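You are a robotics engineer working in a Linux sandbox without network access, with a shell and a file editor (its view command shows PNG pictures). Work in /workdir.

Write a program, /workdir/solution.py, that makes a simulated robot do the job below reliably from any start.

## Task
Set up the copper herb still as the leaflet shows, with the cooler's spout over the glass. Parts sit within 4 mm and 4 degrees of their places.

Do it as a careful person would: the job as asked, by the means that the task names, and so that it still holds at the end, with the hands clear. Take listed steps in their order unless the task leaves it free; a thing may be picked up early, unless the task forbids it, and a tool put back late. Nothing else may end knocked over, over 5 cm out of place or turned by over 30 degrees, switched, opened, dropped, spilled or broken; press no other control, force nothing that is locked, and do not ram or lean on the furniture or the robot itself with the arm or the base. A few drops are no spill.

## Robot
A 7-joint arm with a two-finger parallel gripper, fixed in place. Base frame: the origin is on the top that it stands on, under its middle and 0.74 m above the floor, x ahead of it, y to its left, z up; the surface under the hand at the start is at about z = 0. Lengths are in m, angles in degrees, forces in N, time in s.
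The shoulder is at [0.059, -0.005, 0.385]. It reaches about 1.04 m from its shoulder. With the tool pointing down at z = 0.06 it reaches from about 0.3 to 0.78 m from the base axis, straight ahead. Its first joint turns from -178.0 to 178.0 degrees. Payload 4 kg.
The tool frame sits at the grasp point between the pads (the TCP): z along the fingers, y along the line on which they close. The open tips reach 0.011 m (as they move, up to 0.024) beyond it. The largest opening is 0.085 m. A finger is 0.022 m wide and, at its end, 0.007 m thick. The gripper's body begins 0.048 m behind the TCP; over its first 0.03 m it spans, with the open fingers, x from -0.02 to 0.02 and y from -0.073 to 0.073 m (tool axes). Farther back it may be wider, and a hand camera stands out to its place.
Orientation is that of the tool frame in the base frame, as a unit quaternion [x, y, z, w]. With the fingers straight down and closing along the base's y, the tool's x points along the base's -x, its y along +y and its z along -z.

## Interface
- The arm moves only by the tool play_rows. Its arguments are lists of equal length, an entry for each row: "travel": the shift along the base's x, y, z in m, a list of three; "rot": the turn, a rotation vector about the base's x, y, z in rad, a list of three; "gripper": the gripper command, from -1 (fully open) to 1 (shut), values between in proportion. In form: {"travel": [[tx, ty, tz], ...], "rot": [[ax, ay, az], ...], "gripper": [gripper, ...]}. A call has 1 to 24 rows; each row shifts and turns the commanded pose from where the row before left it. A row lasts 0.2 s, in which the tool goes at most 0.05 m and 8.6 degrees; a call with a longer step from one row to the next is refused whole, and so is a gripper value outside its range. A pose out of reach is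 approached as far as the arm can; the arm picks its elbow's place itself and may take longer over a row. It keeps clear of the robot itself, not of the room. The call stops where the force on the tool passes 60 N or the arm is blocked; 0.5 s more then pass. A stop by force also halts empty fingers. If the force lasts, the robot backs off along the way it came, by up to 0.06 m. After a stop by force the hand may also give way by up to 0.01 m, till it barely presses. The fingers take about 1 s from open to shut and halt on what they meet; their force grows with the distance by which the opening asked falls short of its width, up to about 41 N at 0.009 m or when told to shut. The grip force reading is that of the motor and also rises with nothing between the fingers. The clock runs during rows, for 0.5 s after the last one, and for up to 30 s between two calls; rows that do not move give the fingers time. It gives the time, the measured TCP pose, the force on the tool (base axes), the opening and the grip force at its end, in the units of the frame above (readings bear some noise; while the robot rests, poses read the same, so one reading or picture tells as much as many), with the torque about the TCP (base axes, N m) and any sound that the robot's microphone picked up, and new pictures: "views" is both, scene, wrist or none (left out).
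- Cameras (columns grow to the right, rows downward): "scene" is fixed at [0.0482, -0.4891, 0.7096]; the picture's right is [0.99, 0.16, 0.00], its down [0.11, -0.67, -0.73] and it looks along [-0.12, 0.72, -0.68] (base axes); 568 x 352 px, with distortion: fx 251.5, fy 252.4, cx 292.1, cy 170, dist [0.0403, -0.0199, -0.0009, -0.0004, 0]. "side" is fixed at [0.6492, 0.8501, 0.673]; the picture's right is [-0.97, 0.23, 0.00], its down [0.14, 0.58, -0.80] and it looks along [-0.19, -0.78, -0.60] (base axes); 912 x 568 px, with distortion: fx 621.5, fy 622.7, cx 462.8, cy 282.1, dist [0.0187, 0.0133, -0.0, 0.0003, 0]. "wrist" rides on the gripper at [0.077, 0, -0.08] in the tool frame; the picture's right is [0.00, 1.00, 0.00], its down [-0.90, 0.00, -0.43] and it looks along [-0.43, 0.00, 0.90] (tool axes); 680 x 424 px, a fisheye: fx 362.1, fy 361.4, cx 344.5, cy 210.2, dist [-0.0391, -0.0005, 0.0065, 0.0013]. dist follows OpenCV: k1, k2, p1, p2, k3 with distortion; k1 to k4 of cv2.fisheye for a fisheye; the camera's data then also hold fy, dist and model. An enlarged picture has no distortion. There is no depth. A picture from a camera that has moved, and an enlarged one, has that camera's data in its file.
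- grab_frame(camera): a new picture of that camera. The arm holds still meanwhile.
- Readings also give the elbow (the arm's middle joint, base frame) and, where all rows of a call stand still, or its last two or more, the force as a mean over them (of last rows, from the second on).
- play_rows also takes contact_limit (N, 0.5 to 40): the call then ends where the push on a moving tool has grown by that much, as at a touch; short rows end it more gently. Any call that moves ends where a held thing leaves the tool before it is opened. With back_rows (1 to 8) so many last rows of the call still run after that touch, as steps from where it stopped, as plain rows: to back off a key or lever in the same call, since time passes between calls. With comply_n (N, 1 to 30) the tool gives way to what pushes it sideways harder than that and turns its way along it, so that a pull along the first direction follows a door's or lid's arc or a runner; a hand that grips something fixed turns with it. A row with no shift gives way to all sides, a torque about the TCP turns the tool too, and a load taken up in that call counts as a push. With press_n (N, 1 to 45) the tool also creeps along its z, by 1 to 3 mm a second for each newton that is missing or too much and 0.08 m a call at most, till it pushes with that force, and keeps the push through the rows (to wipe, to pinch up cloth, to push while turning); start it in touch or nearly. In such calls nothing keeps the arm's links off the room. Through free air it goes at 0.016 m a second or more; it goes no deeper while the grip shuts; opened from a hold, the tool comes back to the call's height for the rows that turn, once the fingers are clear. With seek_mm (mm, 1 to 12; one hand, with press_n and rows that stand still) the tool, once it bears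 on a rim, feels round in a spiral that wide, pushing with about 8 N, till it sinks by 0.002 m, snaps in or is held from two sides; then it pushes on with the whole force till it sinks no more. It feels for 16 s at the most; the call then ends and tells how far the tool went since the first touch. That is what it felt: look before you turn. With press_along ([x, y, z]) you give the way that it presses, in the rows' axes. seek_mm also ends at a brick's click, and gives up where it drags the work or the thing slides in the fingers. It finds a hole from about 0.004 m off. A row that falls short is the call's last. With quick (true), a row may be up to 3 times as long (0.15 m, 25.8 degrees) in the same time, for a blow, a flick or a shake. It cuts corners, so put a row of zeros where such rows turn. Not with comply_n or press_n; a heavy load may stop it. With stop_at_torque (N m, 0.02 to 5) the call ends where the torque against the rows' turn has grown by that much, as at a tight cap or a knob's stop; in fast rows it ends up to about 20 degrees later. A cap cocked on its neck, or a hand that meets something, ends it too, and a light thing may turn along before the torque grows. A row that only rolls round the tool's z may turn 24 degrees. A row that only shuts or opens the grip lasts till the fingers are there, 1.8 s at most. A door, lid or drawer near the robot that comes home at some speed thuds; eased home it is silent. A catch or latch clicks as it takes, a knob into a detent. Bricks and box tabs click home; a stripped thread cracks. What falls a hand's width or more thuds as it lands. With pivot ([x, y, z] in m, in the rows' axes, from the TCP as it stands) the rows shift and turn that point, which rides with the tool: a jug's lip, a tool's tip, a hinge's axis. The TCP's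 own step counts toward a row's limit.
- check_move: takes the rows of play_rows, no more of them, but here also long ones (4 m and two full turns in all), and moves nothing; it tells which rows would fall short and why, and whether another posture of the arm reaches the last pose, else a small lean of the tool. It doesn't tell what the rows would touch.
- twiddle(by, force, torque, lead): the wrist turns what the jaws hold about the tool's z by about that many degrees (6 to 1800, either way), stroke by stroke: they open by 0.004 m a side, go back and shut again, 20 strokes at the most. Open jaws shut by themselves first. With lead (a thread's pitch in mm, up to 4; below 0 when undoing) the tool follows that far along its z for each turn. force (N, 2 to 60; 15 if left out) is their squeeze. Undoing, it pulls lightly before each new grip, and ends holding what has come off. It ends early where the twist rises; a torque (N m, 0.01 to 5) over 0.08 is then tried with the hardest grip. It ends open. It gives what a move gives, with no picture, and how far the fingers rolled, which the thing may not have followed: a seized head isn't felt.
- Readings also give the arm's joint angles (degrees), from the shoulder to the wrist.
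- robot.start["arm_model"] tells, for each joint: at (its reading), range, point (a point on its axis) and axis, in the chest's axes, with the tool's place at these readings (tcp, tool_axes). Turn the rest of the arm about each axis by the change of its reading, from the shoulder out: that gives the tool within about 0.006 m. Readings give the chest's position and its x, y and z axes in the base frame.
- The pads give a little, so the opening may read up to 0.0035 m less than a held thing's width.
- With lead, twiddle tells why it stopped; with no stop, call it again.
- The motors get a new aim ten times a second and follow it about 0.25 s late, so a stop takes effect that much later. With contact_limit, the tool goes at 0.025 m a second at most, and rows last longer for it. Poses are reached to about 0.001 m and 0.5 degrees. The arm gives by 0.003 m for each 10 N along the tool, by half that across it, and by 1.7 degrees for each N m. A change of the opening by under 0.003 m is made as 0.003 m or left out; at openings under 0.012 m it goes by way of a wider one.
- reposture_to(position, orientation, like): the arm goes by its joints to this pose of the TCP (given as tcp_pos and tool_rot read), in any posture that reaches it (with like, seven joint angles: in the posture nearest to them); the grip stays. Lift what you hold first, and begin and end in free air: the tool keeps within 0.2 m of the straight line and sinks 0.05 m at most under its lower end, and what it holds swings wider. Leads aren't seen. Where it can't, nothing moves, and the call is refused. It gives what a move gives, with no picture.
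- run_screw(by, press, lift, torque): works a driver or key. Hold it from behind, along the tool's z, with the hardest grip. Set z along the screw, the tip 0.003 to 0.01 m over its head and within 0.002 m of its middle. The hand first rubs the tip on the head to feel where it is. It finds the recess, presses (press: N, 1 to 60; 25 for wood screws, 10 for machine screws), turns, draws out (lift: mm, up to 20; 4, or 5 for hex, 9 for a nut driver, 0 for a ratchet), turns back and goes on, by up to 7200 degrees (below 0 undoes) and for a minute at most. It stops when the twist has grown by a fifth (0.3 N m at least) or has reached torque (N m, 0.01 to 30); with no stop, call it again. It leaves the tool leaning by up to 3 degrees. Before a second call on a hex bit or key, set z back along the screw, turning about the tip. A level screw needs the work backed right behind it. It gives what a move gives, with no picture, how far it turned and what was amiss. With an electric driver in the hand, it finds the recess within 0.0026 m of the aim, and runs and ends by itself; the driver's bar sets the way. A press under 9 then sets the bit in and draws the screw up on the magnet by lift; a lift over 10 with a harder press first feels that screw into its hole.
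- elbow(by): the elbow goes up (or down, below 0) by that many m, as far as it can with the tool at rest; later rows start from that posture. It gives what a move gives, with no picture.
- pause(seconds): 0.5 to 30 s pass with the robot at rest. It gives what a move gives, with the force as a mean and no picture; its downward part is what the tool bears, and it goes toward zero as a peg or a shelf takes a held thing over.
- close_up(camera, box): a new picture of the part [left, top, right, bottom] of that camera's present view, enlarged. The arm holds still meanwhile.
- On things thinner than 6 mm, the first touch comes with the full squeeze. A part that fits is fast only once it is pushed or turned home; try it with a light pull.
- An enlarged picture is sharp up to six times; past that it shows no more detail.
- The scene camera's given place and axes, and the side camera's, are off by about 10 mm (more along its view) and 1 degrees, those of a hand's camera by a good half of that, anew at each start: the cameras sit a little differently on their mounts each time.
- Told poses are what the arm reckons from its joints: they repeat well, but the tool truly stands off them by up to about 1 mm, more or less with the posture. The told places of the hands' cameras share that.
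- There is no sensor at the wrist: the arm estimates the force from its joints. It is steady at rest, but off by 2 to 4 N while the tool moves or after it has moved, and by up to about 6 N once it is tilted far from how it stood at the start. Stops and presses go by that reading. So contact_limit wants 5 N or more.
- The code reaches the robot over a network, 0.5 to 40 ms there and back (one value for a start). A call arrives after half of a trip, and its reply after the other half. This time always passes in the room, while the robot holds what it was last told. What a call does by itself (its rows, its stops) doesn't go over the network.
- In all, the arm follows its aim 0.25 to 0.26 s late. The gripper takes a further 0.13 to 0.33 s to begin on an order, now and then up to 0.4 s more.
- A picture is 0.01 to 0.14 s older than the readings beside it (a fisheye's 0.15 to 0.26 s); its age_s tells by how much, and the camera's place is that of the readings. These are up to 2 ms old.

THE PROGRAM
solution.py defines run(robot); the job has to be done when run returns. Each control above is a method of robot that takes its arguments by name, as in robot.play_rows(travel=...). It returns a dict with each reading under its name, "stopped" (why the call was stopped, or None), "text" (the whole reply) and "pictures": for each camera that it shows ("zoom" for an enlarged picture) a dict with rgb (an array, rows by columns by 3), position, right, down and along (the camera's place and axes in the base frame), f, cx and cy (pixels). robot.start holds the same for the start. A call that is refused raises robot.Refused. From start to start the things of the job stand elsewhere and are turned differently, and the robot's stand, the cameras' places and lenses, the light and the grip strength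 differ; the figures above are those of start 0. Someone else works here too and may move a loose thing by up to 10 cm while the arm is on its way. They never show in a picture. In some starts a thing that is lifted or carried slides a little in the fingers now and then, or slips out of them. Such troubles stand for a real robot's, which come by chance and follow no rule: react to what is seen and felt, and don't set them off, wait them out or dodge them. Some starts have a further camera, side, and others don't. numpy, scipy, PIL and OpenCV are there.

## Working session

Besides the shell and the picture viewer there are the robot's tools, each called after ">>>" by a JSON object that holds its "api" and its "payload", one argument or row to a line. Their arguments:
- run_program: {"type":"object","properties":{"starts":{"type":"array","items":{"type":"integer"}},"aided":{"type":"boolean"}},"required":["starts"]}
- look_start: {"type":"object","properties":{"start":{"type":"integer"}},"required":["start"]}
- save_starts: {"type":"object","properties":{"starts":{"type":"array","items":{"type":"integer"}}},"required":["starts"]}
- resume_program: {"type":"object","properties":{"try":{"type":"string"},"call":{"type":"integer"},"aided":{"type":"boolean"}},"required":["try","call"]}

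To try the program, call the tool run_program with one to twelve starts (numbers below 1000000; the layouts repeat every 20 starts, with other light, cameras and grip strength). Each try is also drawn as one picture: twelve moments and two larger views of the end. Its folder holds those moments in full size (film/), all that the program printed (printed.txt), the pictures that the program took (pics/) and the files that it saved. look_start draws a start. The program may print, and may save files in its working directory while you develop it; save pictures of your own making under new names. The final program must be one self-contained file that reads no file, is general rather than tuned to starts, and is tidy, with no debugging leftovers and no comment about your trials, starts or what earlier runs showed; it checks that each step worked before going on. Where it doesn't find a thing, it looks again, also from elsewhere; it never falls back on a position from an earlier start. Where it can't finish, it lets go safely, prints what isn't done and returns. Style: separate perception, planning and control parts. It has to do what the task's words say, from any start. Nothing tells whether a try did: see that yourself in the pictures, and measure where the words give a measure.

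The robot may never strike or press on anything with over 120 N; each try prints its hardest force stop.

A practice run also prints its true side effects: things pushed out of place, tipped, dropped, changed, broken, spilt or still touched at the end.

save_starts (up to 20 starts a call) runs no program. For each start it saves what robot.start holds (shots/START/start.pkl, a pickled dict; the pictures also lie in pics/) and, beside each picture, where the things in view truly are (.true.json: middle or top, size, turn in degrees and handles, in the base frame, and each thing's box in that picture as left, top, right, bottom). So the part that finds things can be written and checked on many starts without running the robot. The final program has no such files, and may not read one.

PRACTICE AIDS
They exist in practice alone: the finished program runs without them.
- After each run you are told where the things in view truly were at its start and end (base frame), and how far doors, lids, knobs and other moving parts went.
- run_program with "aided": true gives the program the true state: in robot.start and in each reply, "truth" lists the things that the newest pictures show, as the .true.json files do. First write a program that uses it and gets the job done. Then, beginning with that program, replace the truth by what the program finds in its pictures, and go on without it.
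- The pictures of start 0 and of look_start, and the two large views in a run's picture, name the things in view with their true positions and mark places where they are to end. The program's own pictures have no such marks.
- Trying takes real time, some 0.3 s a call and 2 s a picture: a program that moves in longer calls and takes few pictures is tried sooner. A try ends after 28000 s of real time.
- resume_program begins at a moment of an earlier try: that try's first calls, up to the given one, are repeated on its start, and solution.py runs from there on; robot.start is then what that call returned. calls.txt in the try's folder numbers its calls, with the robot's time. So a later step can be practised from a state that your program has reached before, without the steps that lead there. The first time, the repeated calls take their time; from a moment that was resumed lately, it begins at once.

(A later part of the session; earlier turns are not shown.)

```bash
cd /workdir && cat src/10_geometry.py src/20_kit.py
```

```text
import contextlib
import functools
import itertools
from dataclasses import dataclass

import cv2
import numpy as np
from scipy import ndimage
from scipy.optimize import least_squares
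from scipy.spatial.transform import Rotation

DEBUG = False  # DEV
MM = 1e-3
DEG = np.pi / 180
EX, EY, EZ = np.eye(3)


# ======================================================================================
# Geometry: poses are 4 x 4 matrices, lengths are in metres and angles in radians
# ======================================================================================

def unit(v):
    return v / np.maximum(np.linalg.norm(v, axis=-1, keepdims=True), 1e-12)


def wrap(angle):
    return (angle + np.pi) % (2 * np.pi) - np.pi


def turn(rotvec):
    return cv2.Rodrigues(np.asarray(rotvec, float))[0]


def rotvec_of(matrix):
    return Rotation.from_matrix(matrix).as_rotvec()


def pose_of(position=(0, 0, 0), rotation=np.eye(3)):
    pose = np.eye(4)
    pose[:3, :3], pose[:3, 3] = rotation, position
    return pose


def upright(x, y, z=0.0, yaw=0.0):
    return pose_of((x, y, z), turn(yaw * EZ))


def inverse(pose):
    return pose_of(-pose[:3, :3].T @ pose[:3, 3], pose[:3, :3].T)


def apply(pose, points):
    return np.asarray(points) @ pose[:3, :3].T + pose[:3, 3]


def placed(poses, points):
    """The points as each of a stack of poses places them."""
    return points @ poses[:, :3, :3].swapaxes(1, 2) + poses[:, None, :3, 3]


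def shifted(pose, shift):
    return pose_of(pose[:3, 3] + shift, pose[:3, :3])


def turned(pose, rotvec, pivot):
    rotation = turn(rotvec)
    return pose_of(pivot + rotation @ (pose[:3, 3] - pivot), rotation @ pose[:3, :3])


def yaw_of(pose):
    return np.arctan2(pose[1, 0], pose[0, 0])


def lean_of(pose):
    return np.arccos(np.clip(pose[2, 2], -1, 1))


def heading(angle):
    return np.array([np.cos(angle), np.sin(angle), 0.0])


def gap_between(a, b):
    """Distance and angle between two poses."""
    return np.linalg.norm(a[:3, 3] - b[:3, 3]), np.linalg.norm(rotvec_of(a[:3, :3] @ b[:3, :3].T))


# ======================================================================================
# Shapes: solids that know their inside, their surface and their outline from any eye
# ======================================================================================

def ring_points(radius, z, spacing):
    """Points on a circle about the z axis, and their outward directions."""
    count = max(12, int(2 * np.pi * radius / spacing))
    angle = (np.arange(count) + 0.5) * 2 * np.pi / count
    out = np.column_stack([np.cos(angle), np.sin(angle), np.zeros(count)])
    return radius * out + z * EZ, out


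def line_points(a, b, spacing):
    count = max(1, int(round(np.linalg.norm(b - a) / spacing)))
    return a + np.outer((np.arange(count) + 0.5) / count, b - a)


class Lathe:
    """A solid of revolution. The profile (r, z in mm) runs anticlockwise round its section."""
    CELL = 0.25 * MM

    def __init__(self, profile, at=(0, 0, 0), creases=(), sides=True, clear=False):
        self.profile = np.array(profile, float) * MM
        self.at = np.array(at, float) * MM
        self.creases, self.sides, self.clear = creases, sides, clear
        self.low, (radius, high) = self.profile[:, 1].min(), self.profile.max(axis=0)
        self.centre = self.at + EZ * (self.low + high) / 2
        self.bound = np.hypot(radius, (high - self.low) / 2)
        cells = (self.profile - (0, self.low)) / self.CELL
        self.section = np.zeros((int(cells[:, 1].max()) + 4, int(cells[:, 0].max()) + 3), np.uint8)
        cv2.fillPoly(self.section, [np.round(cells + (0, 1)).astype(np.int32)], 1)
        step = np.roll(self.profile, -1, axis=0) - self.profile
        self.normals = unit(np.column_stack([step[:, 1], -step[:, 0]]))

    def inside(self, points):
        p = points - self.at
        rows, columns = self.section.shape
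        column = np.minimum(np.hypot(p[..., 0], p[..., 1]) / self.CELL + 0.5, columns - 1)
        row = np.clip((p[..., 2] - self.low) / self.CELL + 1.5, 0, rows - 1)
        return self.section[row.astype(int), column.astype(int)] > 0

    def surface(self, spacing):
        rings = []
        for a, b in zip(self.profile, np.roll(self.profile, -1, axis=0)):
            for r, z in np.vstack([a, line_points(a, b, spacing)]):
                rings.append(ring_points(r, z, spacing)[0])
        return np.vstack(rings) + self.at

    def outline(self, eye, spacing):
        """Yields (points, tangents, outward normals) of the edges that an eye might see."""
        eye = eye - self.at
        for i, (r, z) in enumerate(self.profile):
            if r == 0:
                continue
            points, out = ring_points(r, z, spacing)
            before, after = (n[0] * out + n[1] * EZ for n in self.normals[[i - 1, i]])
            front_before, front_after = (np.sum(n * (eye - points), axis=1) > 0 for n in (before, after))
            keep = front_before | front_after if i in self.creases else front_before != front_after
            keep |= self.clear and i in self.creases
            yield points[keep] + self.at, np.cross(EZ, out[keep]), unit(before + after)[keep]
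        if not self.sides:
            return
        bearing, offset = np.arctan2(eye[1], eye[0]), np.hypot(eye[0], eye[1])
        for a, b, n in zip(self.profile, np.roll(self.profile, -1, axis=0), self.normals):
            facing = n[0] * a[0] + n[1] * (a[1] - eye[2])
            if n[0] <= 0 or abs(facing) >= n[0] * offset or np.linalg.norm(b - a) < 2 * MM:
                continue
            for sign in (-1, 1):
                out = heading(bearing + sign * np.arccos(facing / (n[0] * offset)))
                start, end = a[0] * out + a[1] * EZ, b[0] * out + b[1] * EZ
                points = line_points(start, end, spacing)
                ones = np.ones((len(points), 1))
                yield points + self.at, ones * unit(end - start), ones * (n[0] * out + n[1] * EZ)


class Tube:
    """A round bar along a path (mm)."""
    clear = False

    def __init__(self, path, radius):
        self.path, self.radius = np.array(path, float) * MM, radius * MM
        self.centre = (self.path.min(axis=0) + self.path.max(axis=0)) / 2
        self.bound = np.linalg.norm(self.path - self.centre, axis=1).max() + self.radius

    def inside(self, points):
        hit = np.zeros(points.shape[:-1], bool)
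        for a, b in zip(self.path, self.path[1:]):
            share = np.clip((points - a) @ (b - a) / np.sum((b - a) ** 2), 0, 1)
            hit |= np.sum((points - a - share[..., None] * (b - a)) ** 2, axis=-1) < self.radius ** 2
        return hit

    def surface(self, spacing):
        axis = np.vstack([line_points(a, b, spacing) for a, b in zip(self.path, self.path[1:])])
        return np.vstack([axis + self.radius * out for out in np.vstack([np.eye(3), -np.eye(3)])])

    def outline(self, eye, spacing):
        for a, b in zip(self.path, self.path[1:]):
            axis, along = line_points(a, b, spacing), unit(b - a)
            across = (eye - axis) - np.outer((eye - axis) @ along, along)
            sine = np.minimum(self.radius / np.linalg.norm(across, axis=1, keepdims=True), 1)
            keep = np.abs(unit(eye - axis) @ along) < 0.96
            for sign in (-1, 1):
                out = sine * unit(across) + sign * np.sqrt(1 - sine ** 2) * np.cross(along, unit(across))
                yield (axis + self.radius * out)[keep], np.tile(along, (keep.sum(), 1)), out[keep]


class Block:
    """A box between two corners (mm), turned by yaw (degrees) about an upright axis at a place."""
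    clear = False

    def __init__(self, low, high, yaw=0.0, at=(0, 0, 0), edges=True):
        low, high = np.array(low, float) * MM, np.array(high, float) * MM
        self.axes, self.edges = turn(yaw * DEG * EZ), edges
        self.centre, self.half = self.axes @ (low + high) / 2 + np.array(at) * MM, np.abs(high - low) / 2
        self.bound = np.linalg.norm(self.half)

    def inside(self, points):
        return np.all(np.abs((points - self.centre) @ self.axes) < self.half, axis=-1)

    def surface(self, spacing):
        ticks = [np.linspace(-h, h, int(np.ceil(2 * h / spacing)) + 1) for h in self.half]
        grid = np.stack(np.meshgrid(*ticks), axis=-1).reshape(-1, 3)
        return grid[np.any(np.abs(grid) > self.half - 1e-9, axis=1)] @ self.axes.T + self.centre

    def outline(self, eye, spacing):
        if not self.edges:
            return
        for k, s, t in itertools.product(range(3), (-1, 1), (-1, 1)):
            i, j = (k + 1) % 3, (k + 2) % 3
            first, second, along = s * self.axes[:, i], t * self.axes[:, j], self.axes[:, k]
            middle = self.centre + first * self.half[i] + second * self.half[j]
            if (first @ (eye - middle) > 0) != (second @ (eye - middle) > 0):
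                points = line_points(middle - along * self.half[k], middle + along * self.half[k], spacing)
                ones = np.ones((len(points), 1))
                yield points, ones * along, ones * unit(first + second)


def hidden(points, eye, bodies):
    """Which points are hidden from the eye by the bodies, a list of (solids, pose)."""
    blocked = np.zeros(len(points), bool)
    for solids, pose in bodies:
        start, local_eye = apply(inverse(pose), points), apply(inverse(pose), eye)
        ray, length = unit(local_eye - start), np.linalg.norm(local_eye - start, axis=1)
        for solid in solids:
            nearest = np.sum((solid.centre - start) * ray, axis=1)
            chord = solid.bound ** 2 - np.sum((solid.centre - start) ** 2, axis=1) + nearest ** 2
            half = np.sqrt(np.maximum(chord, 0))
            near, far = np.maximum(nearest - half, 0), np.minimum(nearest + half, length)
            test = np.flatnonzero((chord > 0) & (near < far) & ~blocked)
            if solid.clear or not len(test):
                continue
            steps = np.linspace(0, 1, int(np.clip(solid.bound / (0.7 * MM), 12, 90)))
            depth = near[test, None] + np.outer(far[test] - near[test], steps)
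            blocked[test] = solid.inside(start[test, None] + depth[..., None] * ray[test, None]).any(axis=1)
    return blocked


# ======================================================================================
# The kit and the hand (shapes in mm; a part's frame lies under its axis, z up)
# ======================================================================================

COPPER, BRASS, GREEN, IRON = range(4)


@dataclass(eq=False)
class Part:
    name: str
    solids: list
    marks: tuple = ()        # (material, points that show it from most sides), the main material first
    width: float = 0.0       # of the stretches that the pads hold
    holds: tuple = ()        # points between the pads; the first is the usual one
    floor: float = 0.0       # in the usual grips the pads stay above this height
    round: bool = True       # its turn about z doesn't matter
    tilts: tuple = ()        # at which it comes to rest on a table when it has fallen over (degrees)

    def __post_init__(self):
        self.width, self.floor, self.holds = self.width * MM, self.floor * MM, np.array(self.holds) * MM
        self.skin = np.vstack([solid.surface(4 * MM) for solid in self.solids])
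        self.centre = (self.skin.min(axis=0) + self.skin.max(axis=0)) / 2
        self.radius = np.linalg.norm(self.skin - self.centre, axis=1).max()


def rings(*circles, x=0):
    return np.vstack([ring_points(r * MM, z * MM, 10 * MM)[0] for r, z in circles]) + x * MM * EX


def along(path):
    path = np.array(path) * MM
    return np.vstack([line_points(a, b, 5 * MM) for a, b in zip(path, path[1:])])


CRADLE_X, GLASS_X = 135, 202
PIPE_PATH = [(-67.5, 0, 83), (-67.5, 0, 110.8), (-65.4, 0, 116), (-61.6, 0, 120.1), (-57.3, 0, 122.1), (-51.3, 0, 123),
             (53.9, 0, 84.5), (60.4, 0, 80.5), (65.1, 0, 74.5), (67.5, 0, 67.1), (67.5, 0, 34)]
SPOUT_PATH = [(30, 0, 18.8), (63.7, 0, 14.5), (67, 0, 11.7), (67.2, 0, 4.7)]
SPIGOT = [(0, 0), (3, 0), (4.3, 1.8), (4.3, 12), (8.8, 12), (8.8, 16), (0, 16)]

BASE = Part("still base", [
    Block((-60, -62, 0), (240, 62, 15)),
    Lathe([(24.9, 15), (39.3, 15), (39.3, 19.6), (37.4, 23), (26.7, 23), (24.9, 19.6)], creases=(0, 1, 3, 4)),
    Lathe([(21.3, 15), (26.1, 15), (26.1, 21), (22.8, 21), (21.3, 19.5)], (GLASS_X, 0, 0), creases=(0, 1, 2, 3)),
    Lathe([(0, 15), (22, 15), (22, 19), (6.8, 27), (6.8, 96.4), (33.6, 96.4), (33.6, 100.4), (0, 100.4)],
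          (CRADLE_X, 0, 0)),
    *(Block((30.5, -10, 100.4), (33.5, 10, 116), yaw, (CRADLE_X, 0, 0), edges=False)
      for yaw in (-115, -45, 45, 115, 180))],
    [(IRON, along([(-53, -55, 15), (233, -55, 15), (233, 55, 15), (-53, 55, 15), (-53, -55, 15)])[::3]),
     (BRASS, rings((32, 23)))], round=False)
BURNER = Part("spirit burner", [
    Lathe([(0, 0), (22, 0), (24, 2), (24, 22), (22.1, 24), (9, 25), (9, 31), (8.2, 32), (4, 32.6), (4, 39.7), (0, 40)],
          creases=(1, 2, 3, 4, 5))],
    [(BRASS, rings((20, 8), (20, 20), (13, 22)))], width=48, holds=[(0, 0, 16), (0, 0, 11)], floor=11, tilts=(90, 140))
GLASS = Part("glass", [
    Lathe([(0, 0), (19.5, 0), (24, 68), (21.5, 68), (17.8, 8), (0, 8)], creases=(1, 2, 3, 4), clear=True)],
    [(GREEN, rings((10, 20), (14, 38), (16, 54), (8, 64), (18, 66)))], width=48, holds=[(0, 0, 63), (0, 0, 45)], floor=30, tilts=(86, 180))
STAND = Part("pot stand", [
    Lathe([(40.2, 0), (44.5, 0), (44.5, 12), (40.2, 12)], creases=(0, 1, 2, 3)),
    Lathe([(40, 46), (44.6, 46), (44.6, 58), (41, 58), (40, 57)], creases=(0, 1, 2, 3))],
    [(IRON, rings((42.5, 6), (42.5, 52)))], width=6, holds=[(0, 41.7, 52)], floor=30, tilts=(90,))
POT = Part("pot", [
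    Lathe([(0, 0), (38.5, 0), (47.3, 7.3), (55.3, 26.2), (52.6, 47.2), (49.8, 53.1), (28.1, 72), (28.1, 94), (25.5, 94),
           (25.5, 60), (0, 60)], creases=(6, 7, 8))],
    [(COPPER, rings((42, 12), (51, 28), (47, 47), (24, 70), (24, 90)))], width=56, holds=[(0, 0, 84), (0, 0, 89)], floor=73, tilts=(118, 180))
BASKET = Part("herb basket", [
    Lathe([(0, 0), (21.9, 0), (23.8, 1.9), (23.9, 27.8), (28, 27.8), (28, 43), (24.6, 43), (23.6, 41.8), (23.6, 28),
           (0, 28)], creases=(1, 2, 4, 5, 6, 7))],
    [(BRASS, rings((21, 10), (26, 32), (26, 41))), (GREEN, rings((6, 34), (14, 34)))], width=56, holds=[(0, 0, 36)], floor=30, tilts=(81, 180))
DOME = Part("dome", [
    Lathe([(0, 12), (19.5, 12), (19.5, 0), (21.1, 0), (23, 2), (23, 9), (29.1, 9), (39.7, 23.8), (40.8, 33.6), (36.2, 45.6),
           (32, 51.3), (10.5, 66), (10.5, 88), (7.2, 88), (5.2, 86), (5.2, 74), (0, 74)], creases=(2, 4, 6, 11, 12, 13, 14))],
    [(COPPER, rings((24, 12), (37, 29), (31, 45), (16, 54))), (BRASS, rings((8, 84)))],
    width=21, holds=[(0, 0, 78), (0, 0, 82)], floor=68, tilts=(120,))
CAN = Part("cooler without its spout", [
    Lathe([(0, 0), (29, 0), (29, 75), (27, 75), (27, 3), (0, 3)], creases=(1, 2, 3)),
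    Lathe([(0, 86), (10.5, 86), (10.5, 105), (7.2, 105), (5.2, 103), (5.2, 91), (0, 91)], creases=(1, 2, 3, 4))],
    [(COPPER, rings((25, 6), (25, 38), (25, 70))), (BRASS, rings((8, 101)))], tilts=(90,))
COOLER = Part("cooler", [*CAN.solids, Tube(SPOUT_PATH, 2.8)], CAN.marks,
              width=58, holds=[(0, 0, 66), (0, 0, 42)], floor=40, round=False, tilts=(90,))
PIPE = Part("pipe", [
    Tube(PIPE_PATH, 5.8), Lathe(SPIGOT, (-67.5, 0, 67), creases=(4, 5)), Lathe(SPIGOT, (67.5, 0, 18), creases=(4, 5))],
    [(COPPER, along(PIPE_PATH))], width=12, round=False, tilts=(-94, 94),
    holds=[(0, 0, 104.2), (-28, 0, 114.5), (28, 0, 94), (-67.5, 0, 99), (67.5, 0, 52)])
REST = Part("pipe rest", [
    Block((-90, -28, 0), (90, 28, 10)),
    Lathe([(0, 10), (13.5, 10), (13.5, 79), (0, 79)], (-67.5, 0, 0)),
    Lathe([(0, 10), (13.5, 10), (13.5, 30), (0, 30)], (67.5, 0, 0))], round=False)
PEDESTAL = Part("robot's pedestal", [
    Block((-90, -130, 0), (120, 216, 100)),
    Lathe([(0, 100), (50, 100), (50, 440), (0, 440)], (60, 0, 0)),
    Lathe([(0, 100), (35, 100), (35, 900), (0, 900)], (-60, 170, 0))], [(IRON, None)])


@dataclass
class Seat:
    """A part's place along and above the base, and how deep it sits (mm)."""
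    x: float
    z: float
    depth: float
    bearers: tuple = ()  # the parts that it rests on
    covers: tuple = ()   # other parts that can't be put in or taken out under it


# In the order of the leaflet's steps.
SEATS = {BURNER: Seat(0, 15, 8), GLASS: Seat(GLASS_X, 15, 6), STAND: Seat(0, 15, 8, covers=(BURNER,)),
         POT: Seat(0, 66, 7, (STAND,)), BASKET: Seat(0, 132, 28, (POT,)), DOME: Seat(0, 166, 9, (BASKET,)),
         COOLER: Seat(CRADLE_X, 100.4, 16, covers=(GLASS,)), PIPE: Seat(CRADLE_X / 2, 175, 12, (DOME, COOLER))}

SHOULDER = np.array([0.06, 0.0, 0.0])
WIDEST = 85 * MM
DOWN = np.diag([1.0, -1.0, -1.0])


def tip_reach(opening):
    """How far the finger tips stand out beyond the TCP."""
    return np.sqrt((57.15 * MM) ** 2 - (opening / 2 - 5 * MM) ** 2) - 32.3 * MM


def finger_solids(opening):
    half, tip = opening / 2 / MM, tip_reach(opening) / MM
    return [Block((-x, side * (half + near), tip - back), (x, side * (half + far), tip - front))
            for side in (-1, 1)
            for x, near, far, back, front in ((11.5, 0, 7, 38, 0), (10, 7, 14.5, 45, 6), (19, 0, 20, 62, 43),
                                              (12, 20, 31, 62, 45))]


def linkage_solids(opening):
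    """The links from the fingers to the palm, as steps."""
    half, base = opening / 2 / MM, tip_reach(opening) / MM - 50
    return [Block((-20, side * (inner - 3), z - 10), (20, side * max(62, half + 31), z))
            for side in (-1, 1) for z in (base - 8, base - 18)
            for inner in [np.interp(z - 10, (-77, base), (5, half))]]


@functools.lru_cache(maxsize=None)
def hand_solids(opening):
    """Fingers, linkage, palm, wrist and the cameras' housings, in the tool frame."""
    span = max(62, opening / 2 / MM + 31)
    return finger_solids(opening) + linkage_solids(opening) + [
        Block((-20, -span, -95), (20, span, -49)),
        Lathe([(0, -350), (46, -350), (46, -240), (40, -100), (0, -100)]),
        Block((60, -18, -125), (98, 18, -82)),
        Block((30, -47, -166), (79, 47, -134)),
        Block((-56, -18, -121), (-30, 18, -82))]
```

```bash
cd /workdir && cat src/30_views.py src/31_fitting.py
```

```text
# ======================================================================================
# Perception: pictures and their colours
# ======================================================================================

def ramp(x, low, high):
    return np.clip((x - low) / (high - low), 0, 1)


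def disc(radius):
    return cv2.getStructuringElement(cv2.MORPH_ELLIPSE, (2 * radius + 1,) * 2)


def hues_of(rgb):
    """Redness, goldenness and lightness, mixed so that shade changes the first two little."""
    r, g, b = cv2.split(np.log(cv2.GaussianBlur(rgb.astype(np.float32), (0, 0), 0.8) + 10))
    light = (r + g + b) / 3
    return np.dstack([r - g - 0.35 * (g - b), g - b + 0.3 * (light - 5), light])


def roughness_of(light):
    return cv2.GaussianBlur(np.abs(light - cv2.GaussianBlur(light, (0, 0), 2.5)), (0, 0), 3)


@functools.lru_cache(maxsize=500)
def coarse_surface(solid):
    return solid.surface(10 * MM)


class Camera:
    """The hand camera: how it truly sits in the tool frame, and the hues in which it shows wood."""
    PITCH = np.arcsin(0.43)
    NOMINAL = pose_of((0.0768, 0, -0.08), np.column_stack([
        EY, (-np.cos(PITCH), 0, -np.sin(PITCH)), (-np.sin(PITCH), 0, np.cos(PITCH))]))
    TOLERANCE = np.array([6 * MM] * 3 + [0.6 * DEG] * 3)

    def __init__(self, table_picture):
        self.pose = self.NOMINAL
        hues = hues_of(table_picture)
        smooth = hues[(roughness_of(hues[..., 2]) < 0.03) & (np.abs(hues[..., 0]) < 0.12) & (hues[..., 2] > 4.2)]
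        gold = np.percentile(smooth[:, 1], 90)
        for _ in range(5):
            self.wood = np.median(smooth[np.abs(smooth[:, 1] - gold) < 0.06], axis=0)
            gold = self.wood[1]

    def adjust(self, step):
        self.pose = self.pose @ pose_of(step[:3], turn(step[3:]))


class View:
    """A picture of the hand camera, fisheye or enlarged, with the hand as it stood."""

    def __init__(self, picture, camera, tcp, opening):
        self.rgb, self.camera, self.opening = picture["rgb"], camera, opening
        axes = Rotation.from_matrix(np.column_stack([picture[name] for name in ("right", "down", "along")]))
        self.tool = pose_of(tcp, axes.as_matrix() @ Camera.NOMINAL[:3, :3].T)
        self.focal = np.array([picture["f"], picture.get("fy", picture["f"])])
        self.middle = np.array([picture["cx"], picture["cy"]])
        self.bend = np.array(picture["dist"]) if picture.get("model") == "fisheye" else None
        self.size = np.array(self.rgb.shape[1::-1])
        self.masks = {}

    @property
    def pose(self):
        return self.tool @ self.camera.pose

    @property
    def eye(self):
        return self.pose[:3, 3]

    def project(self, points, pose=None):
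        p = apply(inverse(self.pose if pose is None else pose), points)
        if self.bend is None:
            scale = 1 / np.maximum(p[..., 2], 1e-3)
        else:
            radius = np.maximum(np.hypot(p[..., 0], p[..., 1]), 1e-9)
            angle = np.minimum(np.arctan2(radius, p[..., 2]), 1.3)
            scale = angle * np.polyval(np.r_[self.bend[::-1], 1], angle ** 2) / radius
        return p[..., :2] * scale[..., None] * self.focal + self.middle

    def silhouette(self, bodies):
        """Where the bodies, a list of (solids, pose), stand in the picture; hollows count as filled."""
        mask = np.zeros(self.rgb.shape[:2], np.uint8)
        for solids, pose in bodies:
            for solid in solids:
                pixels = self.project(apply(pose, coarse_surface(solid)))
                cv2.fillConvexPoly(mask, cv2.convexHull(np.round(pixels).astype(np.int32)), 1)
        return mask

    @property
    def open_mask(self):
        """Where the picture shows the world and not the hand or the lens's rim."""
        key = np.round(self.camera.pose / (2 * MM))[:3, 3].tobytes()
        if key not in self.masks:
            mask = 1 - self.silhouette([(finger_solids(self.opening) + linkage_solids(self.opening), self.tool)])
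            if self.bend is not None:
                mask &= cv2.circle(np.zeros_like(mask), self.middle.astype(int), int(self.focal[0]), 1, -1)
            self.masks = {key: cv2.erode(mask, disc(4), borderValue=0)}
        return self.masks[key]

    def read(self, image, pixels):
        """An image's values at the pixels; those beyond it read as its border."""
        index = np.clip(np.round(pixels), 0, self.size - 1).astype(int)
        return image[index[..., 1], index[..., 0]]

    def shows(self, points):
        return self.read(self.open_mask, self.project(points)) > 0

    def tones(self):
        """The colours on a scale on which edges in shadow count like edges in the light."""
        return cv2.GaussianBlur(np.log(self.rgb.astype(np.float32) + 30), (0, 0), 0.7)

    @property
    def hues(self):
        return hues_of(self.rgb) - self.camera.wood

    def materials(self):
        """How much each pixel looks like copper, brass, green and iron."""
        red, gold, light = cv2.split(self.hues)
        yellow = gold - 0.3 * light
        copper = ramp(red + 0.06 * np.minimum(light, 0), 0.09, 0.2)
        green = ramp(-red - 0.35 * np.maximum(yellow, 0) + 0.25 * np.minimum(yellow, 0), 0.0, 0.09)
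        green *= ramp(-red, 0.04, 0.1) * ramp(red, -0.72, -0.58)
        brass = ramp(gold, 0.15, 0.35) * (1 - copper) * (1 - green)
        iron = ramp(-gold, 0.27, 0.4) * ramp(-light, 0.0, 0.35) * (1 - copper)
        return np.dstack([copper, brass, green, iron])

    def bare(self):
        """Where the picture shows the bare table."""
        red, gold, light = cv2.split(self.hues)
        wood = (red > -0.08) & (red < 0.08 + 0.05 * ramp(-light, 0, 0.5)) & (np.abs(gold - 0.025) < 0.125)
        wood &= (light > -1.2) & (roughness_of(light) < 0.035)
        return cv2.morphologyEx(wood.astype(np.uint8), cv2.MORPH_OPEN, disc(3))


# ======================================================================================
# Perception: laying a body's outline on the edges in the pictures
# ======================================================================================

class Outline:
    """The visible outline of a body in a view, and the picture's edges to either side of it."""
    STEP = 0.5

    def __init__(self, view, part, pose, reach, others=()):
        self.view, self.material, solids = view, part.marks[0][0], part.solids
        eye = apply(inverse(pose), view.eye)
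        spacing = max(2 * MM, 3 * np.linalg.norm(eye) / view.focal[0])
        pieces = [piece for solid in solids for piece in solid.outline(eye, spacing)]
        points, tangents, normals = (np.vstack(column) @ pose[:3, :3].T for column in zip(*pieces))
        points += pose[:3, 3]
        keep = view.shows(points)
        keep[keep] = ~hidden((points + 0.6 * MM * normals)[keep], view.eye, [(solids, pose), *others])
        self.points = points[keep]
        self.pixels = view.project(self.points)
        slope = np.stack([view.project(self.points + 1e-5 * axis) - self.pixels for axis in np.eye(3)], -1) / 1e-5
        self.along = unit(np.einsum("nij,nj->ni", slope, tangents[keep]))
        self.across = self.along[:, ::-1] * (1, -1)
        self.across[np.einsum("ni,nij,nj->n", self.across, slope, normals[keep]) < 0] *= -1
        self.gain = np.einsum("ni,nij->nj", self.across, slope)
        self.scale = np.linalg.norm(self.gain, axis=1)
        if len(self.points):
            self.scan(reach)

    def across_edges(self, image, slide=0.0):
        at = (self.pixels + slide * self.along)[:, None] + self.offsets[:, None] * self.across[:, None]
        return cv2.remap(image, at.astype(np.float32), None, cv2.INTER_CUBIC, borderMode=cv2.BORDER_REPLICATE)

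    def scan(self, reach):
        half = int(np.ceil((reach * self.scale.max() + 3) / self.STEP))
        self.offsets = np.arange(-half, half + 1) * self.STEP
        colour = np.mean([self.across_edges(self.view.tones, slide) for slide in (-2.4, -1.2, 0, 1.2, 2.4)], axis=0)
        self.contrast = np.linalg.norm(ndimage.gaussian_filter1d(colour, 1.2, axis=1, order=1), axis=2) / self.STEP
        ridge = np.maximum(self.contrast - 0.8 * ndimage.uniform_filter1d(self.contrast, 17, axis=1), 0)
        self.strength = ridge / (ridge + 0.025)

    def fading(self):
        """How much the part's material gives out at each offset, going outward."""
        spread = 2 * MM * np.median(self.scale) / self.STEP
        material = self.across_edges(self.view.materials)[..., self.material]
        return -2.5 * spread * ndimage.gaussian_filter1d(material, spread, axis=1, order=1, mode="nearest")

    def rates(self, twists, pivot):
        """Pixels by which each point crosses its edge for each twist (shift, turn about the pivot)."""
        return np.hstack([self.gain, np.cross(self.points - pivot, self.gain)]) @ twists.T

    def camera_rates(self):
        return self.rates(-Camera.TOLERANCE[:, None] * np.kron(np.eye(2), self.view.pose[:3, :3].T), self.view.eye)

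    def votes(self, shifts, slack):
        """Summed edge strength for each column of pixel shifts, allowing some slack (m)."""
        width = 2 * int(slack * np.median(self.scale) / self.STEP) + 1
        blurred = ndimage.uniform_filter1d(ndimage.maximum_filter1d(self.strength, width, axis=1), width, axis=1)
        index = np.clip(np.round((shifts - self.offsets[0]) / self.STEP), 0, len(self.offsets) - 1)
        return np.take_along_axis(blurred + 0.3 * self.fading, index.astype(int), axis=1).sum(axis=0)

    def nearest_edges(self, expected, slack):
        """For each point the offset and the merit of the likeliest edge near the expected offset."""
        left, mid, right = self.contrast[:, :-2], self.contrast[:, 1:-1], self.contrast[:, 2:]
        spread = np.maximum(slack * self.scale, 0.8)[:, None]
        closeness = np.exp(-0.5 * ((self.offsets[1:-1] - expected[:, None]) / spread) ** 2)
        merit = ((mid >= left) & (mid > right)) * self.strength[:, 1:-1] * closeness
        rows, best = np.arange(len(merit)), merit.argmax(axis=1)
        a, b, c = left[rows, best], mid[rows, best], right[rows, best]
        offset = self.offsets[best + 1] + self.STEP * np.clip(0.5 * (c - a) / np.maximum(2 * b - a - c, 1e-9), -1, 1)
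        return offset, merit[rows, best]

    def support(self, expected, slack):
        """How much better each point finds an edge at the expected offset than beside it."""
        spread = np.maximum(slack * self.scale, 0.8)
        beside = [self.nearest_edges(expected + steps * spread, slack)[1] for steps in (-5, -3, 3, 5)]
        return self.nearest_edges(expected, slack)[1] - np.median(beside, axis=0)


def outlines_of(views, part, pose, reach, others=()):
    outlines = [Outline(view, part, pose, reach, others) for view in views]
    return [outline for outline in outlines if len(outline.points) > 12]


def best_guess(outlines, rates, spread):
    """The step, in standard deviations, that gathers most votes; spread (m) is how far one moves the body."""
    random, count = np.random.default_rng(0), sum(len(outline.points) for outline in outlines)
    freedoms = rates[0].shape[1]
    steps = random.uniform(-2.5, 2.5, (1500, freedoms)) if freedoms <= 3 else random.normal(0, 1.2, (1500, freedoms))
    for width in np.geomspace(0.35, 0.06, 4) if freedoms <= 3 else np.geomspace(0.6, 0.06, 10):
        slack = max(0.6 * width * spread, 0.3 * MM)
        votes = sum(outline.votes(rate @ steps.T, slack) for outline, rate in zip(outlines, rates)) / count
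        leaders = steps[np.argsort(0.002 * np.sum(steps ** 2, axis=1) - votes)[:25]]
        steps = np.clip(np.repeat(leaders, 24, axis=0) + random.normal(0, width, (600, freedoms)), -3, 3)
    return leaders[0]


def solve_edges(outlines, rates, slack, step, expected):
    """Improves a step, in standard deviations from the expected one; all edges may lie a little in or out."""
    scale = np.concatenate([outline.scale for outline in outlines])
    matrix, noise = np.column_stack([np.vstack(rates), 0.2 * MM * scale]), np.hypot(0.7, 0.4 * MM * scale)
    trust = min(1, 60 * len(outlines) / len(scale)) / noise ** 2
    for shrink in (1.6, 1.3, 1.0, 1.0, 1.0):
        found = [outline.nearest_edges(rate @ step, slack * shrink) for outline, rate in zip(outlines, rates)]
        offset, merit = (np.concatenate(column) for column in zip(*found))
        weighted = matrix * (merit * trust)[:, None]
        step = np.linalg.solve(weighted.T @ matrix + np.eye(len(step) + 1), weighted.T @ offset + np.r_[expected, 0])[:-1]
    return step


def freedom(shift, spin=(0, 0, 0), axes=np.eye(3)):
    """Twists of one standard deviation each, from shifts (mm) and turns (degrees) along the axes."""
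    sizes = np.r_[np.multiply(shift, MM), np.multiply(spin, DEG)]
    return (sizes[:, None] * np.kron(np.eye(2), axes.T))[sizes > 0]


def sliding(shift, spin=3.0):
    """The freedom of a thing on a level surface."""
    return freedom((shift, shift, 0), (0, 0, spin))


def tumbling(shift, spin):
    return freedom([shift] * 3, [spin] * 3)


def twisted(pose, twist, pivot):
    return shifted(turned(pose, twist[3:], pivot), twist[:3])


@dataclass(eq=False)
class Sighting:
    """A fitted pose, how well edges and colours bear it out (0 to 1), and on how many points."""
    pose: np.ndarray
    edges: float = 0.0
    colour: float = 0.0
    points: int = 0

    @property
    def weight(self):
        return self.edges * self.points

    @property
    def sure(self):
        return self.edges > 0.15 and self.colour > 0.1 and self.points > 50


def colour_match(views, part, pose, others=()):
    """How far the part's marks show its main material."""
    material, marks = part.marks[0]
    marks, values = apply(pose, marks), []
    for view in views:
        seen = marks[view.shows(marks)]
        values += list(view.read(view.materials, view.project(seen[~hidden(seen, view.eye, others)]))[:, material])
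    return float(np.mean(values)) if values else 0.0


def fit(views, part, pose, twists, others=(), pivot=None):
    """The pose near a given one, within the freedom of the twists, that suits the pictures best."""
    pivot = apply(pose, part.centre) if pivot is None else pivot
    arms = apply(pose, part.skin[::7]) - pivot
    spread = np.linalg.norm(twists[:, None, :3] + np.cross(twists[:, None, 3:], arms), axis=2).mean(axis=1).max()
    total = np.zeros(len(twists))
    for reach, slack in ((3.5 * spread, 1.0 * MM), (3 * MM, 0.7 * MM), (3.5 * MM, 0.5 * MM)):
        outlines = outlines_of(views, part, twisted(pose, total @ twists, pivot), reach, others)
        if not outlines:
            return Sighting(pose)
        rates = [outline.rates(twists, pivot + total @ twists[:, :3]) for outline in outlines]
        step = 0 * total if total.any() else best_guess(outlines, rates, spread)
        step = solve_edges(outlines, rates, slack, step, -total)
        total = total + step
    pose = twisted(pose, total @ twists, pivot)
    support = np.concatenate([outline.support(rate @ step, slack) for outline, rate in zip(outlines, rates)])
    return Sighting(pose, support.mean(), colour_match(views, part, pose, others), len(support))


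def calibrate(views, camera, base):
    """Adjusts the camera's seat till all views see the base at one place, which is returned."""
    twists = sliding(8, 1.5)
    for reach in np.array([30, 30, 8, 5, 3, 2]) * MM:
        outlines = [outline for outline in outlines_of(views, BASE, base, reach) if len(outline.points) > 120]
        if not outlines:
            break
        pivot, step = apply(base, BASE.centre), np.zeros(9)
        own = [outline.rates(twists, pivot) for outline in outlines]
        rates = [np.hstack([outline.camera_rates(), rate]) for outline, rate in zip(outlines, own)]
        if reach > 10 * MM:
            seen = np.concatenate([rate @ best_guess([outline], [rate], 8 * MM) for outline, rate in zip(outlines, own)])
            matrix, scale = np.vstack(rates), np.concatenate([outline.scale for outline in outlines]) * MM
            step = least_squares(lambda x: np.r_[(matrix @ x - seen) / scale, 2 * x], step, loss="soft_l1").x
        else:
            step = solve_edges(outlines, rates, reach / 4, step, step)
        camera.adjust(step[:6] * Camera.TOLERANCE)
        base = twisted(base, step[6:] @ twists, pivot)
    return base
```

```bash
cd /workdir && cat src/32_maps.py
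```

```text
# ======================================================================================
# Perception: maps of the table from several pictures
# ======================================================================================

TALLEST = 0.28  # of what may stand on the table
WALL = 1.0      # the height that the room beyond the table is given


class Grid:
    """Square cells over the table; rows run along x and columns along y."""
    CELL, CORNER, SHAPE = 5 * MM, np.array([-0.4, -1.15]), (320, 460)

    @classmethod
    def cells(cls, points):
        index = np.clip((points[..., :2] - cls.CORNER) / cls.CELL + 0.5, 0, np.array(cls.SHAPE) - 1).astype(int)
        return index[..., 0], index[..., 1]

    @classmethod
    @functools.lru_cache(maxsize=None)
    def centres(cls, merge=1):
        ticks = [(np.arange(count // merge) + 0.5) * merge - 0.5 for count in cls.SHAPE]
        flat = np.stack(np.meshgrid(*ticks, indexing="ij"), axis=-1) * cls.CELL + cls.CORNER
        return np.dstack([flat, np.zeros(flat.shape[:2])])

    @classmethod
    def laid_flat(cls, view, image, z):
        """An image of a view as it falls on the level plane at a height."""
        pixels = cv2.resize(view.project(cls.centres(4) + z * EZ).astype(np.float32), cls.SHAPE[::-1])
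        return cv2.remap(image, pixels, None, cv2.INTER_LINEAR)

    @classmethod
    def heights(cls, bodies):
        """How high the bodies, a list of (part, pose), stand over each cell."""
        heights = np.zeros(cls.SHAPE, np.float32)
        for part, pose in bodies:
            points = apply(pose, part.skin)
            np.maximum.at(heights, cls.cells(points), points[:, 2])
        return heights


def table_top(views):
    """The cells of the table that the robot stands on, as far as the views show it."""
    wood = sum(Grid.laid_flat(view, view.bare & view.open_mask, 0) for view in views) > 0
    wood = cv2.morphologyEx(wood.astype(np.uint8), cv2.MORPH_CLOSE, disc(3))
    wood = cv2.morphologyEx(wood, cv2.MORPH_OPEN, disc(4))
    _, labels, stats, _ = cv2.connectedComponentsWithStats(wood)
    near = np.linalg.norm(Grid.centres() - SHOULDER, axis=2) < 0.55
    stretches = [label for label in np.unique(labels[near]) if label and stats[label, cv2.CC_STAT_AREA] > 400]
    corners = np.vstack([np.argwhere(np.isin(labels, stretches)), Grid.cells(SHOULDER)])
    return cv2.fillConvexPoly(np.zeros_like(wood), cv2.convexHull(corners[:, ::-1].astype(np.int32)), 1)


class Clutter:
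    """Where things other than the kit may stand: in the room through which no view has seen the table."""
    LEVELS = np.arange(0, TALLEST, 0.02)

    def __init__(self):
        self.clear = np.zeros((len(self.LEVELS), *Grid.SHAPE), np.uint8)
        self.hues = np.full((*Grid.SHAPE, 3), -1, np.float32)
        self.near_kit = np.zeros(Grid.SHAPE, bool)

    def add(self, views, bodies):
        """Takes in views, with the known bodies as they stood then."""
        self.near_kit |= cv2.dilate(Grid.heights(bodies), disc(9)) > 0
        for view in views:
            telling = cv2.morphologyEx(np.uint8(view.materials.max(axis=2) > 0.15), cv2.MORPH_OPEN, disc(1))
            known = cv2.dilate(view.silhouette([(part.solids, pose) for part, pose in bodies]) & telling, disc(11))
            clear = (cv2.erode(view.bare, disc(1)) | known) & view.open_mask
            self.clear |= np.array([Grid.laid_flat(view, clear, z) for z in self.LEVELS])
            hues = Grid.laid_flat(view, cv2.GaussianBlur(view.hues, (0, 0), 2), 0.01)
            np.maximum(self.hues, hues, out=self.hues, where=Grid.laid_flat(view, view.open_mask, 0.01)[..., None] > 0)

    def faint_things(self):
        """The feet of clear things: compact patches of the table that look a little greyer from all sides."""
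        gold = np.uint8(255 * ramp(self.hues[..., 1], -0.3, 0.2))
        greyer = (cv2.medianBlur(gold, 41) > gold + 20.0) & (self.hues[..., 1] > -0.2) & (self.hues[..., 2] < 0.25)
        patches = cv2.morphologyEx(np.uint8(greyer), cv2.MORPH_OPEN, disc(4))
        _, labels, stats, _ = cv2.connectedComponentsWithStats(patches)
        return np.isin(labels, np.flatnonzero(stats[:, cv2.CC_STAT_AREA] < 500)) & ~self.near_kit

    def heights(self, top):
        heights = np.float32(0.16) * cv2.dilate(np.uint8(self.faint_things()), disc(10))
        off_robot = cv2.dilate(Grid.heights([(PEDESTAL, np.eye(4))]), disc(4)) == 0
        filled = np.ones(Grid.SHAPE, np.uint8)
        for z, clear in zip(self.LEVELS, self.clear):
            filled = cv2.morphologyEx(cv2.dilate(filled, disc(1)) * (off_robot & (clear == 0)), cv2.MORPH_OPEN, disc(2))
            if z > 0.03:
                heights = np.maximum(heights, np.float32(min(1.3 * z + 0.02, TALLEST)) * filled)
        return np.where(cv2.dilate(top, disc(10)), heights, np.float32(WALL))


class Evidence:
    """For each small cube over the table, the share of the views that show each of a part's materials at it."""
    LAYER = 10 * MM

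    def __init__(self, part, views, bodies, layers):
        """What known bodies of the part's material cover in a view counts as not seen."""
        self.part, materials = part, [material for material, _ in part.marks]
        ignored = [(other.solids, pose) for other, pose in bodies if materials[0] in dict(other.marks)]
        masks = [np.float32(view.open_mask > cv2.dilate(view.silhouette(ignored), disc(2))) for view in views]
        images = [view.materials * mask[..., None] for view, mask in zip(views, masks)]
        self.shares = np.zeros((len(materials), layers, *Grid.SHAPE), np.float32)
        for layer in range(layers):
            seen, shown = (sum(Grid.laid_flat(*pair, (layer + 0.5) * self.LAYER) for pair in zip(views, stack))
                           for stack in (masks, images))
            self.shares[:, layer] = shown.transpose(2, 0, 1)[materials] / np.maximum(seen, 1.5)

    def probes(self, attitude):
        """(material, weight, points) by which a pose is rated: its colours show, and stop short round it."""
        marks = [points for _, points in self.part.marks]
        halo = apply(inverse(attitude), halo_of(apply(attitude, marks[0])))
        return [(0, -1, halo), *zip(range(2), (1, 0.4), marks)]

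    def index(self, points):
        row, column = np.moveaxis(np.round(points[..., :2] / Grid.CELL).astype(int), -1, 0)
        return (np.maximum(points[..., 2] / self.LAYER, 0).astype(int) * Grid.SHAPE[0] + row) * Grid.SHAPE[1] + column

    def likely_poses(self, attitudes, floors, count, angle=25 * DEG):
        """The best poses; floors tells how high over each cell the part may lie (below 0: not)."""
        near = cv2.dilate(np.uint8(self.shares[0].max(axis=0) > 0.3), disc(10)) > 0
        levels = np.arange(self.shares.shape[1] - 9) * self.LAYER
        cubes, found, best = np.flatnonzero(near & (levels[:, None, None] <= floors)), [], []
        layer, cell = np.divmod(cubes, near.size)
        origins = Grid.centres().reshape(-1, 3)[cell] + np.outer(levels[layer], EZ)
        for attitude in attitudes if len(cubes) else ():
            score = sum(weight * self.shares[k].take(cubes[:, None] + self.index(apply(attitude, points)),
                                                     mode="clip").mean(axis=1)
                        for k, weight, points in self.probes(attitude))
            found += [(score[k], attitude, k) for k in np.argsort(-score)[:max(4000 // len(attitudes), 20)]]
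        for score, attitude, k in sorted(found, key=lambda entry: -entry[0]):
            if len(best) == count or score < 0.1:
                break
            pose = shifted(attitude, origins[k])
            if not any(alike(self.part, pose, other, 25 * MM, angle) for other in best):
                best.append(pose)
        return best

    def rate(self, poses):
        """The scores of a stack of poses of about one attitude."""
        return sum(weight * self.shares[k].take(self.index(placed(poses, points) - Grid.centres()[0, 0]), mode="clip")
                   .mean(axis=1) for k, weight, points in self.probes(poses[0]))

    def climb(self, pose):
        """The best pose that is reached from a given one by small steps of any kind."""
        random, poses, pivot = np.random.default_rng(0), pose[None], self.part.centre
        for size in np.linspace(1, 0.2, 12):
            steps = np.tile(np.eye(4), (300, 1, 1))
            steps[1:, :3, :3] = Rotation.from_rotvec(random.normal(0, size * 8 * DEG, (299, 3))).as_matrix()
            steps[1:, :3, 3] = random.normal(0, size * 4 * MM, (299, 3)) + pivot - steps[1:, :3, :3] @ pivot
            poses = np.resize(poses, steps.shape) @ steps
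            poses = poses[np.argsort(-self.rate(poses))[:10]]
        return poses[0]


def halo_of(points):
    """Points a little outside the widest outline of a cloud, seen from above."""
    corners = points[cv2.convexHull(np.float32(points[:, :2]), returnPoints=False)[:, 0]]
    rim = np.vstack([line_points(a, b, 12 * MM) for a, b in zip(corners, np.roll(corners, -1, axis=0))])
    return rim + 12 * MM * np.cross(unit(np.roll(rim, -1, axis=0) - np.roll(rim, 1, axis=0)), EZ)


def alike(part, a, b, distance, angle):
    """Whether two poses of a part are the same to within a distance and an angle."""
    apart = np.linalg.norm(apply(a, part.centre) - apply(b, part.centre))
    return apart < distance and (lean_of(inverse(a) @ b) if part.round else gap_between(a, b)[1]) < angle


def on_its_feet(pose):
    return lean_of(pose) < 1 * DEG and abs(pose[2, 3]) < 3 * MM


def standing(part):
    """The attitudes in which a part stands upright on the table, or the pipe on its rest."""
    return [upright(0, 0, 0, yaw) for yaw in np.arange(0, 1 if part.round else 360, 6) * DEG]


def laid(part, tilt, yaw):
    """A part's attitude at a tilt, with its middle over the origin and its lowest point on the table."""
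    rotation = turn(yaw * EZ) @ turn(tilt * (EY if part.round else EX))
    return pose_of(-(rotation @ part.centre) * (1, 1, 0) - (part.skin @ rotation[2]).min() * EZ, rotation)


def lying(part, tilts, step):
    """The attitudes of a part at these tilts, about a step apart (degrees)."""
    return [laid(part, tilt, yaw) for tilt in np.radians(tilts)
            for yaw in np.arange(0, 360, step / max(abs(np.sin(tilt)), 1e-3) if part.round else step) * DEG]


def with_spout(views, pose, others):
    """The cooler's pose, turned about its axis till the spout lies on copper."""
    turns = [pose @ upright(0, 0, 0, yaw) for yaw in np.arange(0, 360, 3) * DEG]
    points = np.array([apply(turned_pose, along(SPOUT_PATH)[1:]) for turned_pose in turns])
    shown, seen = np.zeros((2, len(turns)))
    for view in views:
        pixels = view.project(points)
        free = view.read(view.open_mask > cv2.dilate(view.silhouette([(CAN.solids, pose)]), disc(2)), pixels)
        free &= ~hidden(points.reshape(-1, 3), view.eye, others).reshape(free.shape)
        shown += np.sum(view.read(view.materials[..., COPPER], pixels) * free, axis=1)
        seen += free.sum(axis=1)
    share = ndimage.uniform_filter1d(shown / (seen + 3), 3, mode="wrap")
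    return turns[share.argmax()]


def tumbled_fit(views, part, pose, others, size):
    """A fit with all freedom, of about a size (mm); a pose that is all but upright is made so."""
    for share in (size, 0.4 * size):
        seen = fit(views, part, pose, tumbling(share, 2 * share), others)
        pose = seen.pose
    if apply(pose, part.skin)[:, 2].min() < -5 * MM or part is STAND and lean_of(pose) > 135 * DEG:
        return Sighting(pose)
    if lean_of(pose) < 2 * DEG:
        centre = apply(pose, part.centre)
        seen.pose = turned(pose, np.cross(pose[:3, 2], EZ), centre)
    return seen


def candidates(part, views, floors, bodies, hints=None):
    """Sightings of a part apart from the known bodies, the likeliest first.

    The part stands on the table, unless there are hints: poses from which it may have fallen.
    """
    shape = CAN if part is COOLER else part
    others = [(other.solids, pose) for other, pose in bodies]
    evidence, table = Evidence(shape, views, bodies, 34 if hints else 14), np.minimum(floors, 0)

    def merit(seen):
        upright_bonus = 1.1 if lean_of(seen.pose) < 2 * DEG else 1
        return upright_bonus * seen.edges * np.sqrt(max(evidence.rate(seen.pose[None])[0], 0.01))

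    poses = evidence.likely_poses(standing(shape), table, 4)
    if hints:
        poses += hints + evidence.likely_poses(lying(shape, shape.tilts, 12 if shape.round else 6), table, 60, 10 * DEG)
    found = sorted((fit(views, shape, pose, sliding(5, 4), others) for pose in poses), key=merit, reverse=True)
    if hints and found[0].edges < 0.27:
        attitudes = lying(shape, np.arange(0, 181, 30), 30) if shape.round else lying(shape, range(-150, 151, 30), 10)
        poses = hints + [seen.pose for seen in found[:3]] + evidence.likely_poses(attitudes, floors, 30)
        found += [tumbled_fit(views, shape, pose if shape.round else evidence.climb(pose), others, 3) for pose in poses]
        found.sort(key=merit, reverse=True)
    DEBUG and print('     ', part.name, len(found), [(round(float(merit(seen)), 2), round(float(seen.edges), 2), round(seen.colour, 2), round(lean_of(seen.pose) / DEG)) for seen in found[:5]])  # DEV
    for k, seen in enumerate(found):
        repeated = any(alike(shape, seen.pose, other.pose, 6 * MM, 12 * DEG) for other in found[:k])
        if seen.edges > 0.08 and seen.colour > 0.25 and not repeated:
            if part is COOLER:
                pose = with_spout(views, seen.pose, others)
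                seen = fit(views, part, pose, freedom((0.5, 0.5, 0), (0, 0, 2), pose[:3, :3]), others, pose[:3, 3])
            yield seen


def in_hand(view, part, pose, others, clarity):
    """A held part, which may have slid or swung since it was seen at this pose with this weight."""
    axes, pinch = view.tool[:3, :3], apply(view.tool, (tip_reach(part.width) - 12 * MM) * EZ)
    twists = np.vstack([freedom((1.5, 0.3, 1), (0, 2, 0), axes), freedom((0, 0, 4), (1, 1, 4))])
    kept, seen = (fit([view], part, pose, share * twists, others, pinch) for share in (0.1, 1))
    DEBUG and log('   hand kept %.0f free %.0f clarity %.0f' % (kept.weight, seen.weight, clarity), (apply(seen.pose, part.centre) - apply(pose, part.centre)) / MM, rotvec_of(seen.pose[:3, :3] @ pose[:3, :3].T) / DEG)  # DEV
    seen = kept if kept.weight > 0.9 * seen.weight else seen
    if seen.weight < 0.85 * clarity:
        starts = [shifted(pose, -drop * MM * EZ) @ upright(0, 0, 0, yaw * DEG)
                  for drop in (6, 12) for yaw in ((0,) if part.round else (-10, 0, 10))]
        swung = [turned(pose, swing * DEG * axes[:, 1], pinch) for swing in range(-64, 65, 8)]
        starts += [start for start in swung if apply(start, part.centre)[2] < apply(pose, part.centre)[2] - 1 * MM]
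        other = max((fit([view], part, start, twists, others, pinch) for start in starts), key=lambda s: s.weight)
        seen = other if other.sure and other.weight > 1.3 * seen.weight else seen
    return seen


def misplaced(views, parts, scene):
    """Yields those of the still's parts that the views show to be off their places."""
    vouched = set()
    for part in reversed(parts):
        pose = scene.poses[part]
        seen = fit(views, part, pose, tumbling(1.5, 1.5), scene.screens(part))
        report('review', part, seen, inverse(pose) @ seen.pose)  # DEV
        if part in vouched or seen.sure and alike(part, seen.pose, pose, 3 * MM, 3 * DEG):
            vouched.update(SEATS[part].bearers if part in SEATS else ())
        elif seen.points > 150:
            yield part


class Scene:
    """What is known of the table: its extent, where the parts are and how high other things stand."""

    def __init__(self):
        self.poses, self.lost = {PEDESTAL: np.eye(4)}, {}
        self.top, self.clutter = np.zeros(Grid.SHAPE, np.uint8), Clutter()
        self.clutter_heights = np.full(Grid.SHAPE, TALLEST, np.float32)

    @property
    def missing(self):
        return [part for part in (BASE, POT, DOME, COOLER, PIPE, STAND, BASKET, BURNER, GLASS) if part not in self.poses]

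    def bodies(self, apart=None):
        return [(part, pose) for part, pose in self.poses.items() if part is not apart]

    def screens(self, apart=None):
        return [(part.solids, pose) for part, pose in self.bodies(apart)]

    def map_clutter(self, views):
        self.clutter.add(views, self.bodies())
        self.clutter_heights = self.clutter.heights(self.top)

    def floors(self):
        """How high over each cell a part may have come to rest; below 0 off the table."""
        return np.where(self.top, cv2.dilate(Grid.heights(self.bodies()), disc(6)), -1)

    def place(self, part, pose):
        self.poses[part] = pose
        if part is PIPE and on_its_feet(pose):
            self.poses[REST] = pose

    def lose(self, part):
        if part in self.poses:
            self.lost[part] = self.poses.pop(part)

    def drawn_seat(self, part):
        """Where a part belongs, going by the base alone."""
        return self.poses[BASE] @ upright(SEATS[part].x * MM, 0, SEATS[part].z * MM)

    def seat(self, part):
        """Where a part belongs, going by the parts that it rests on."""
        if not SEATS[part].bearers:
            return self.drawn_seat(part)
        centres = np.array([self.poses[bearer][:2, 3] for bearer in SEATS[part].bearers])
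        return upright(*centres.mean(axis=0), SEATS[part].z * MM, np.arctan2(*(centres[-1] - centres[0])[::-1]))

    def in_place(self, part):
        return (part in self.poses and all(map(self.in_place, SEATS[part].bearers))
                and alike(part, self.poses[part], self.seat(part), 3 * MM, 3 * DEG))

    def on_top_of(self, part):
        """The parts that sit on or over a part's seat, the uppermost first."""
        under = {part}
        for other, seat in SEATS.items():
            if under & {*seat.bearers, *seat.covers}:
                under.add(other)
        return [other for other in reversed(SEATS) if other in under - {part} and other in self.poses
                and alike(other, self.poses[other], self.drawn_seat(other), 25 * MM, 45 * DEG)]
```

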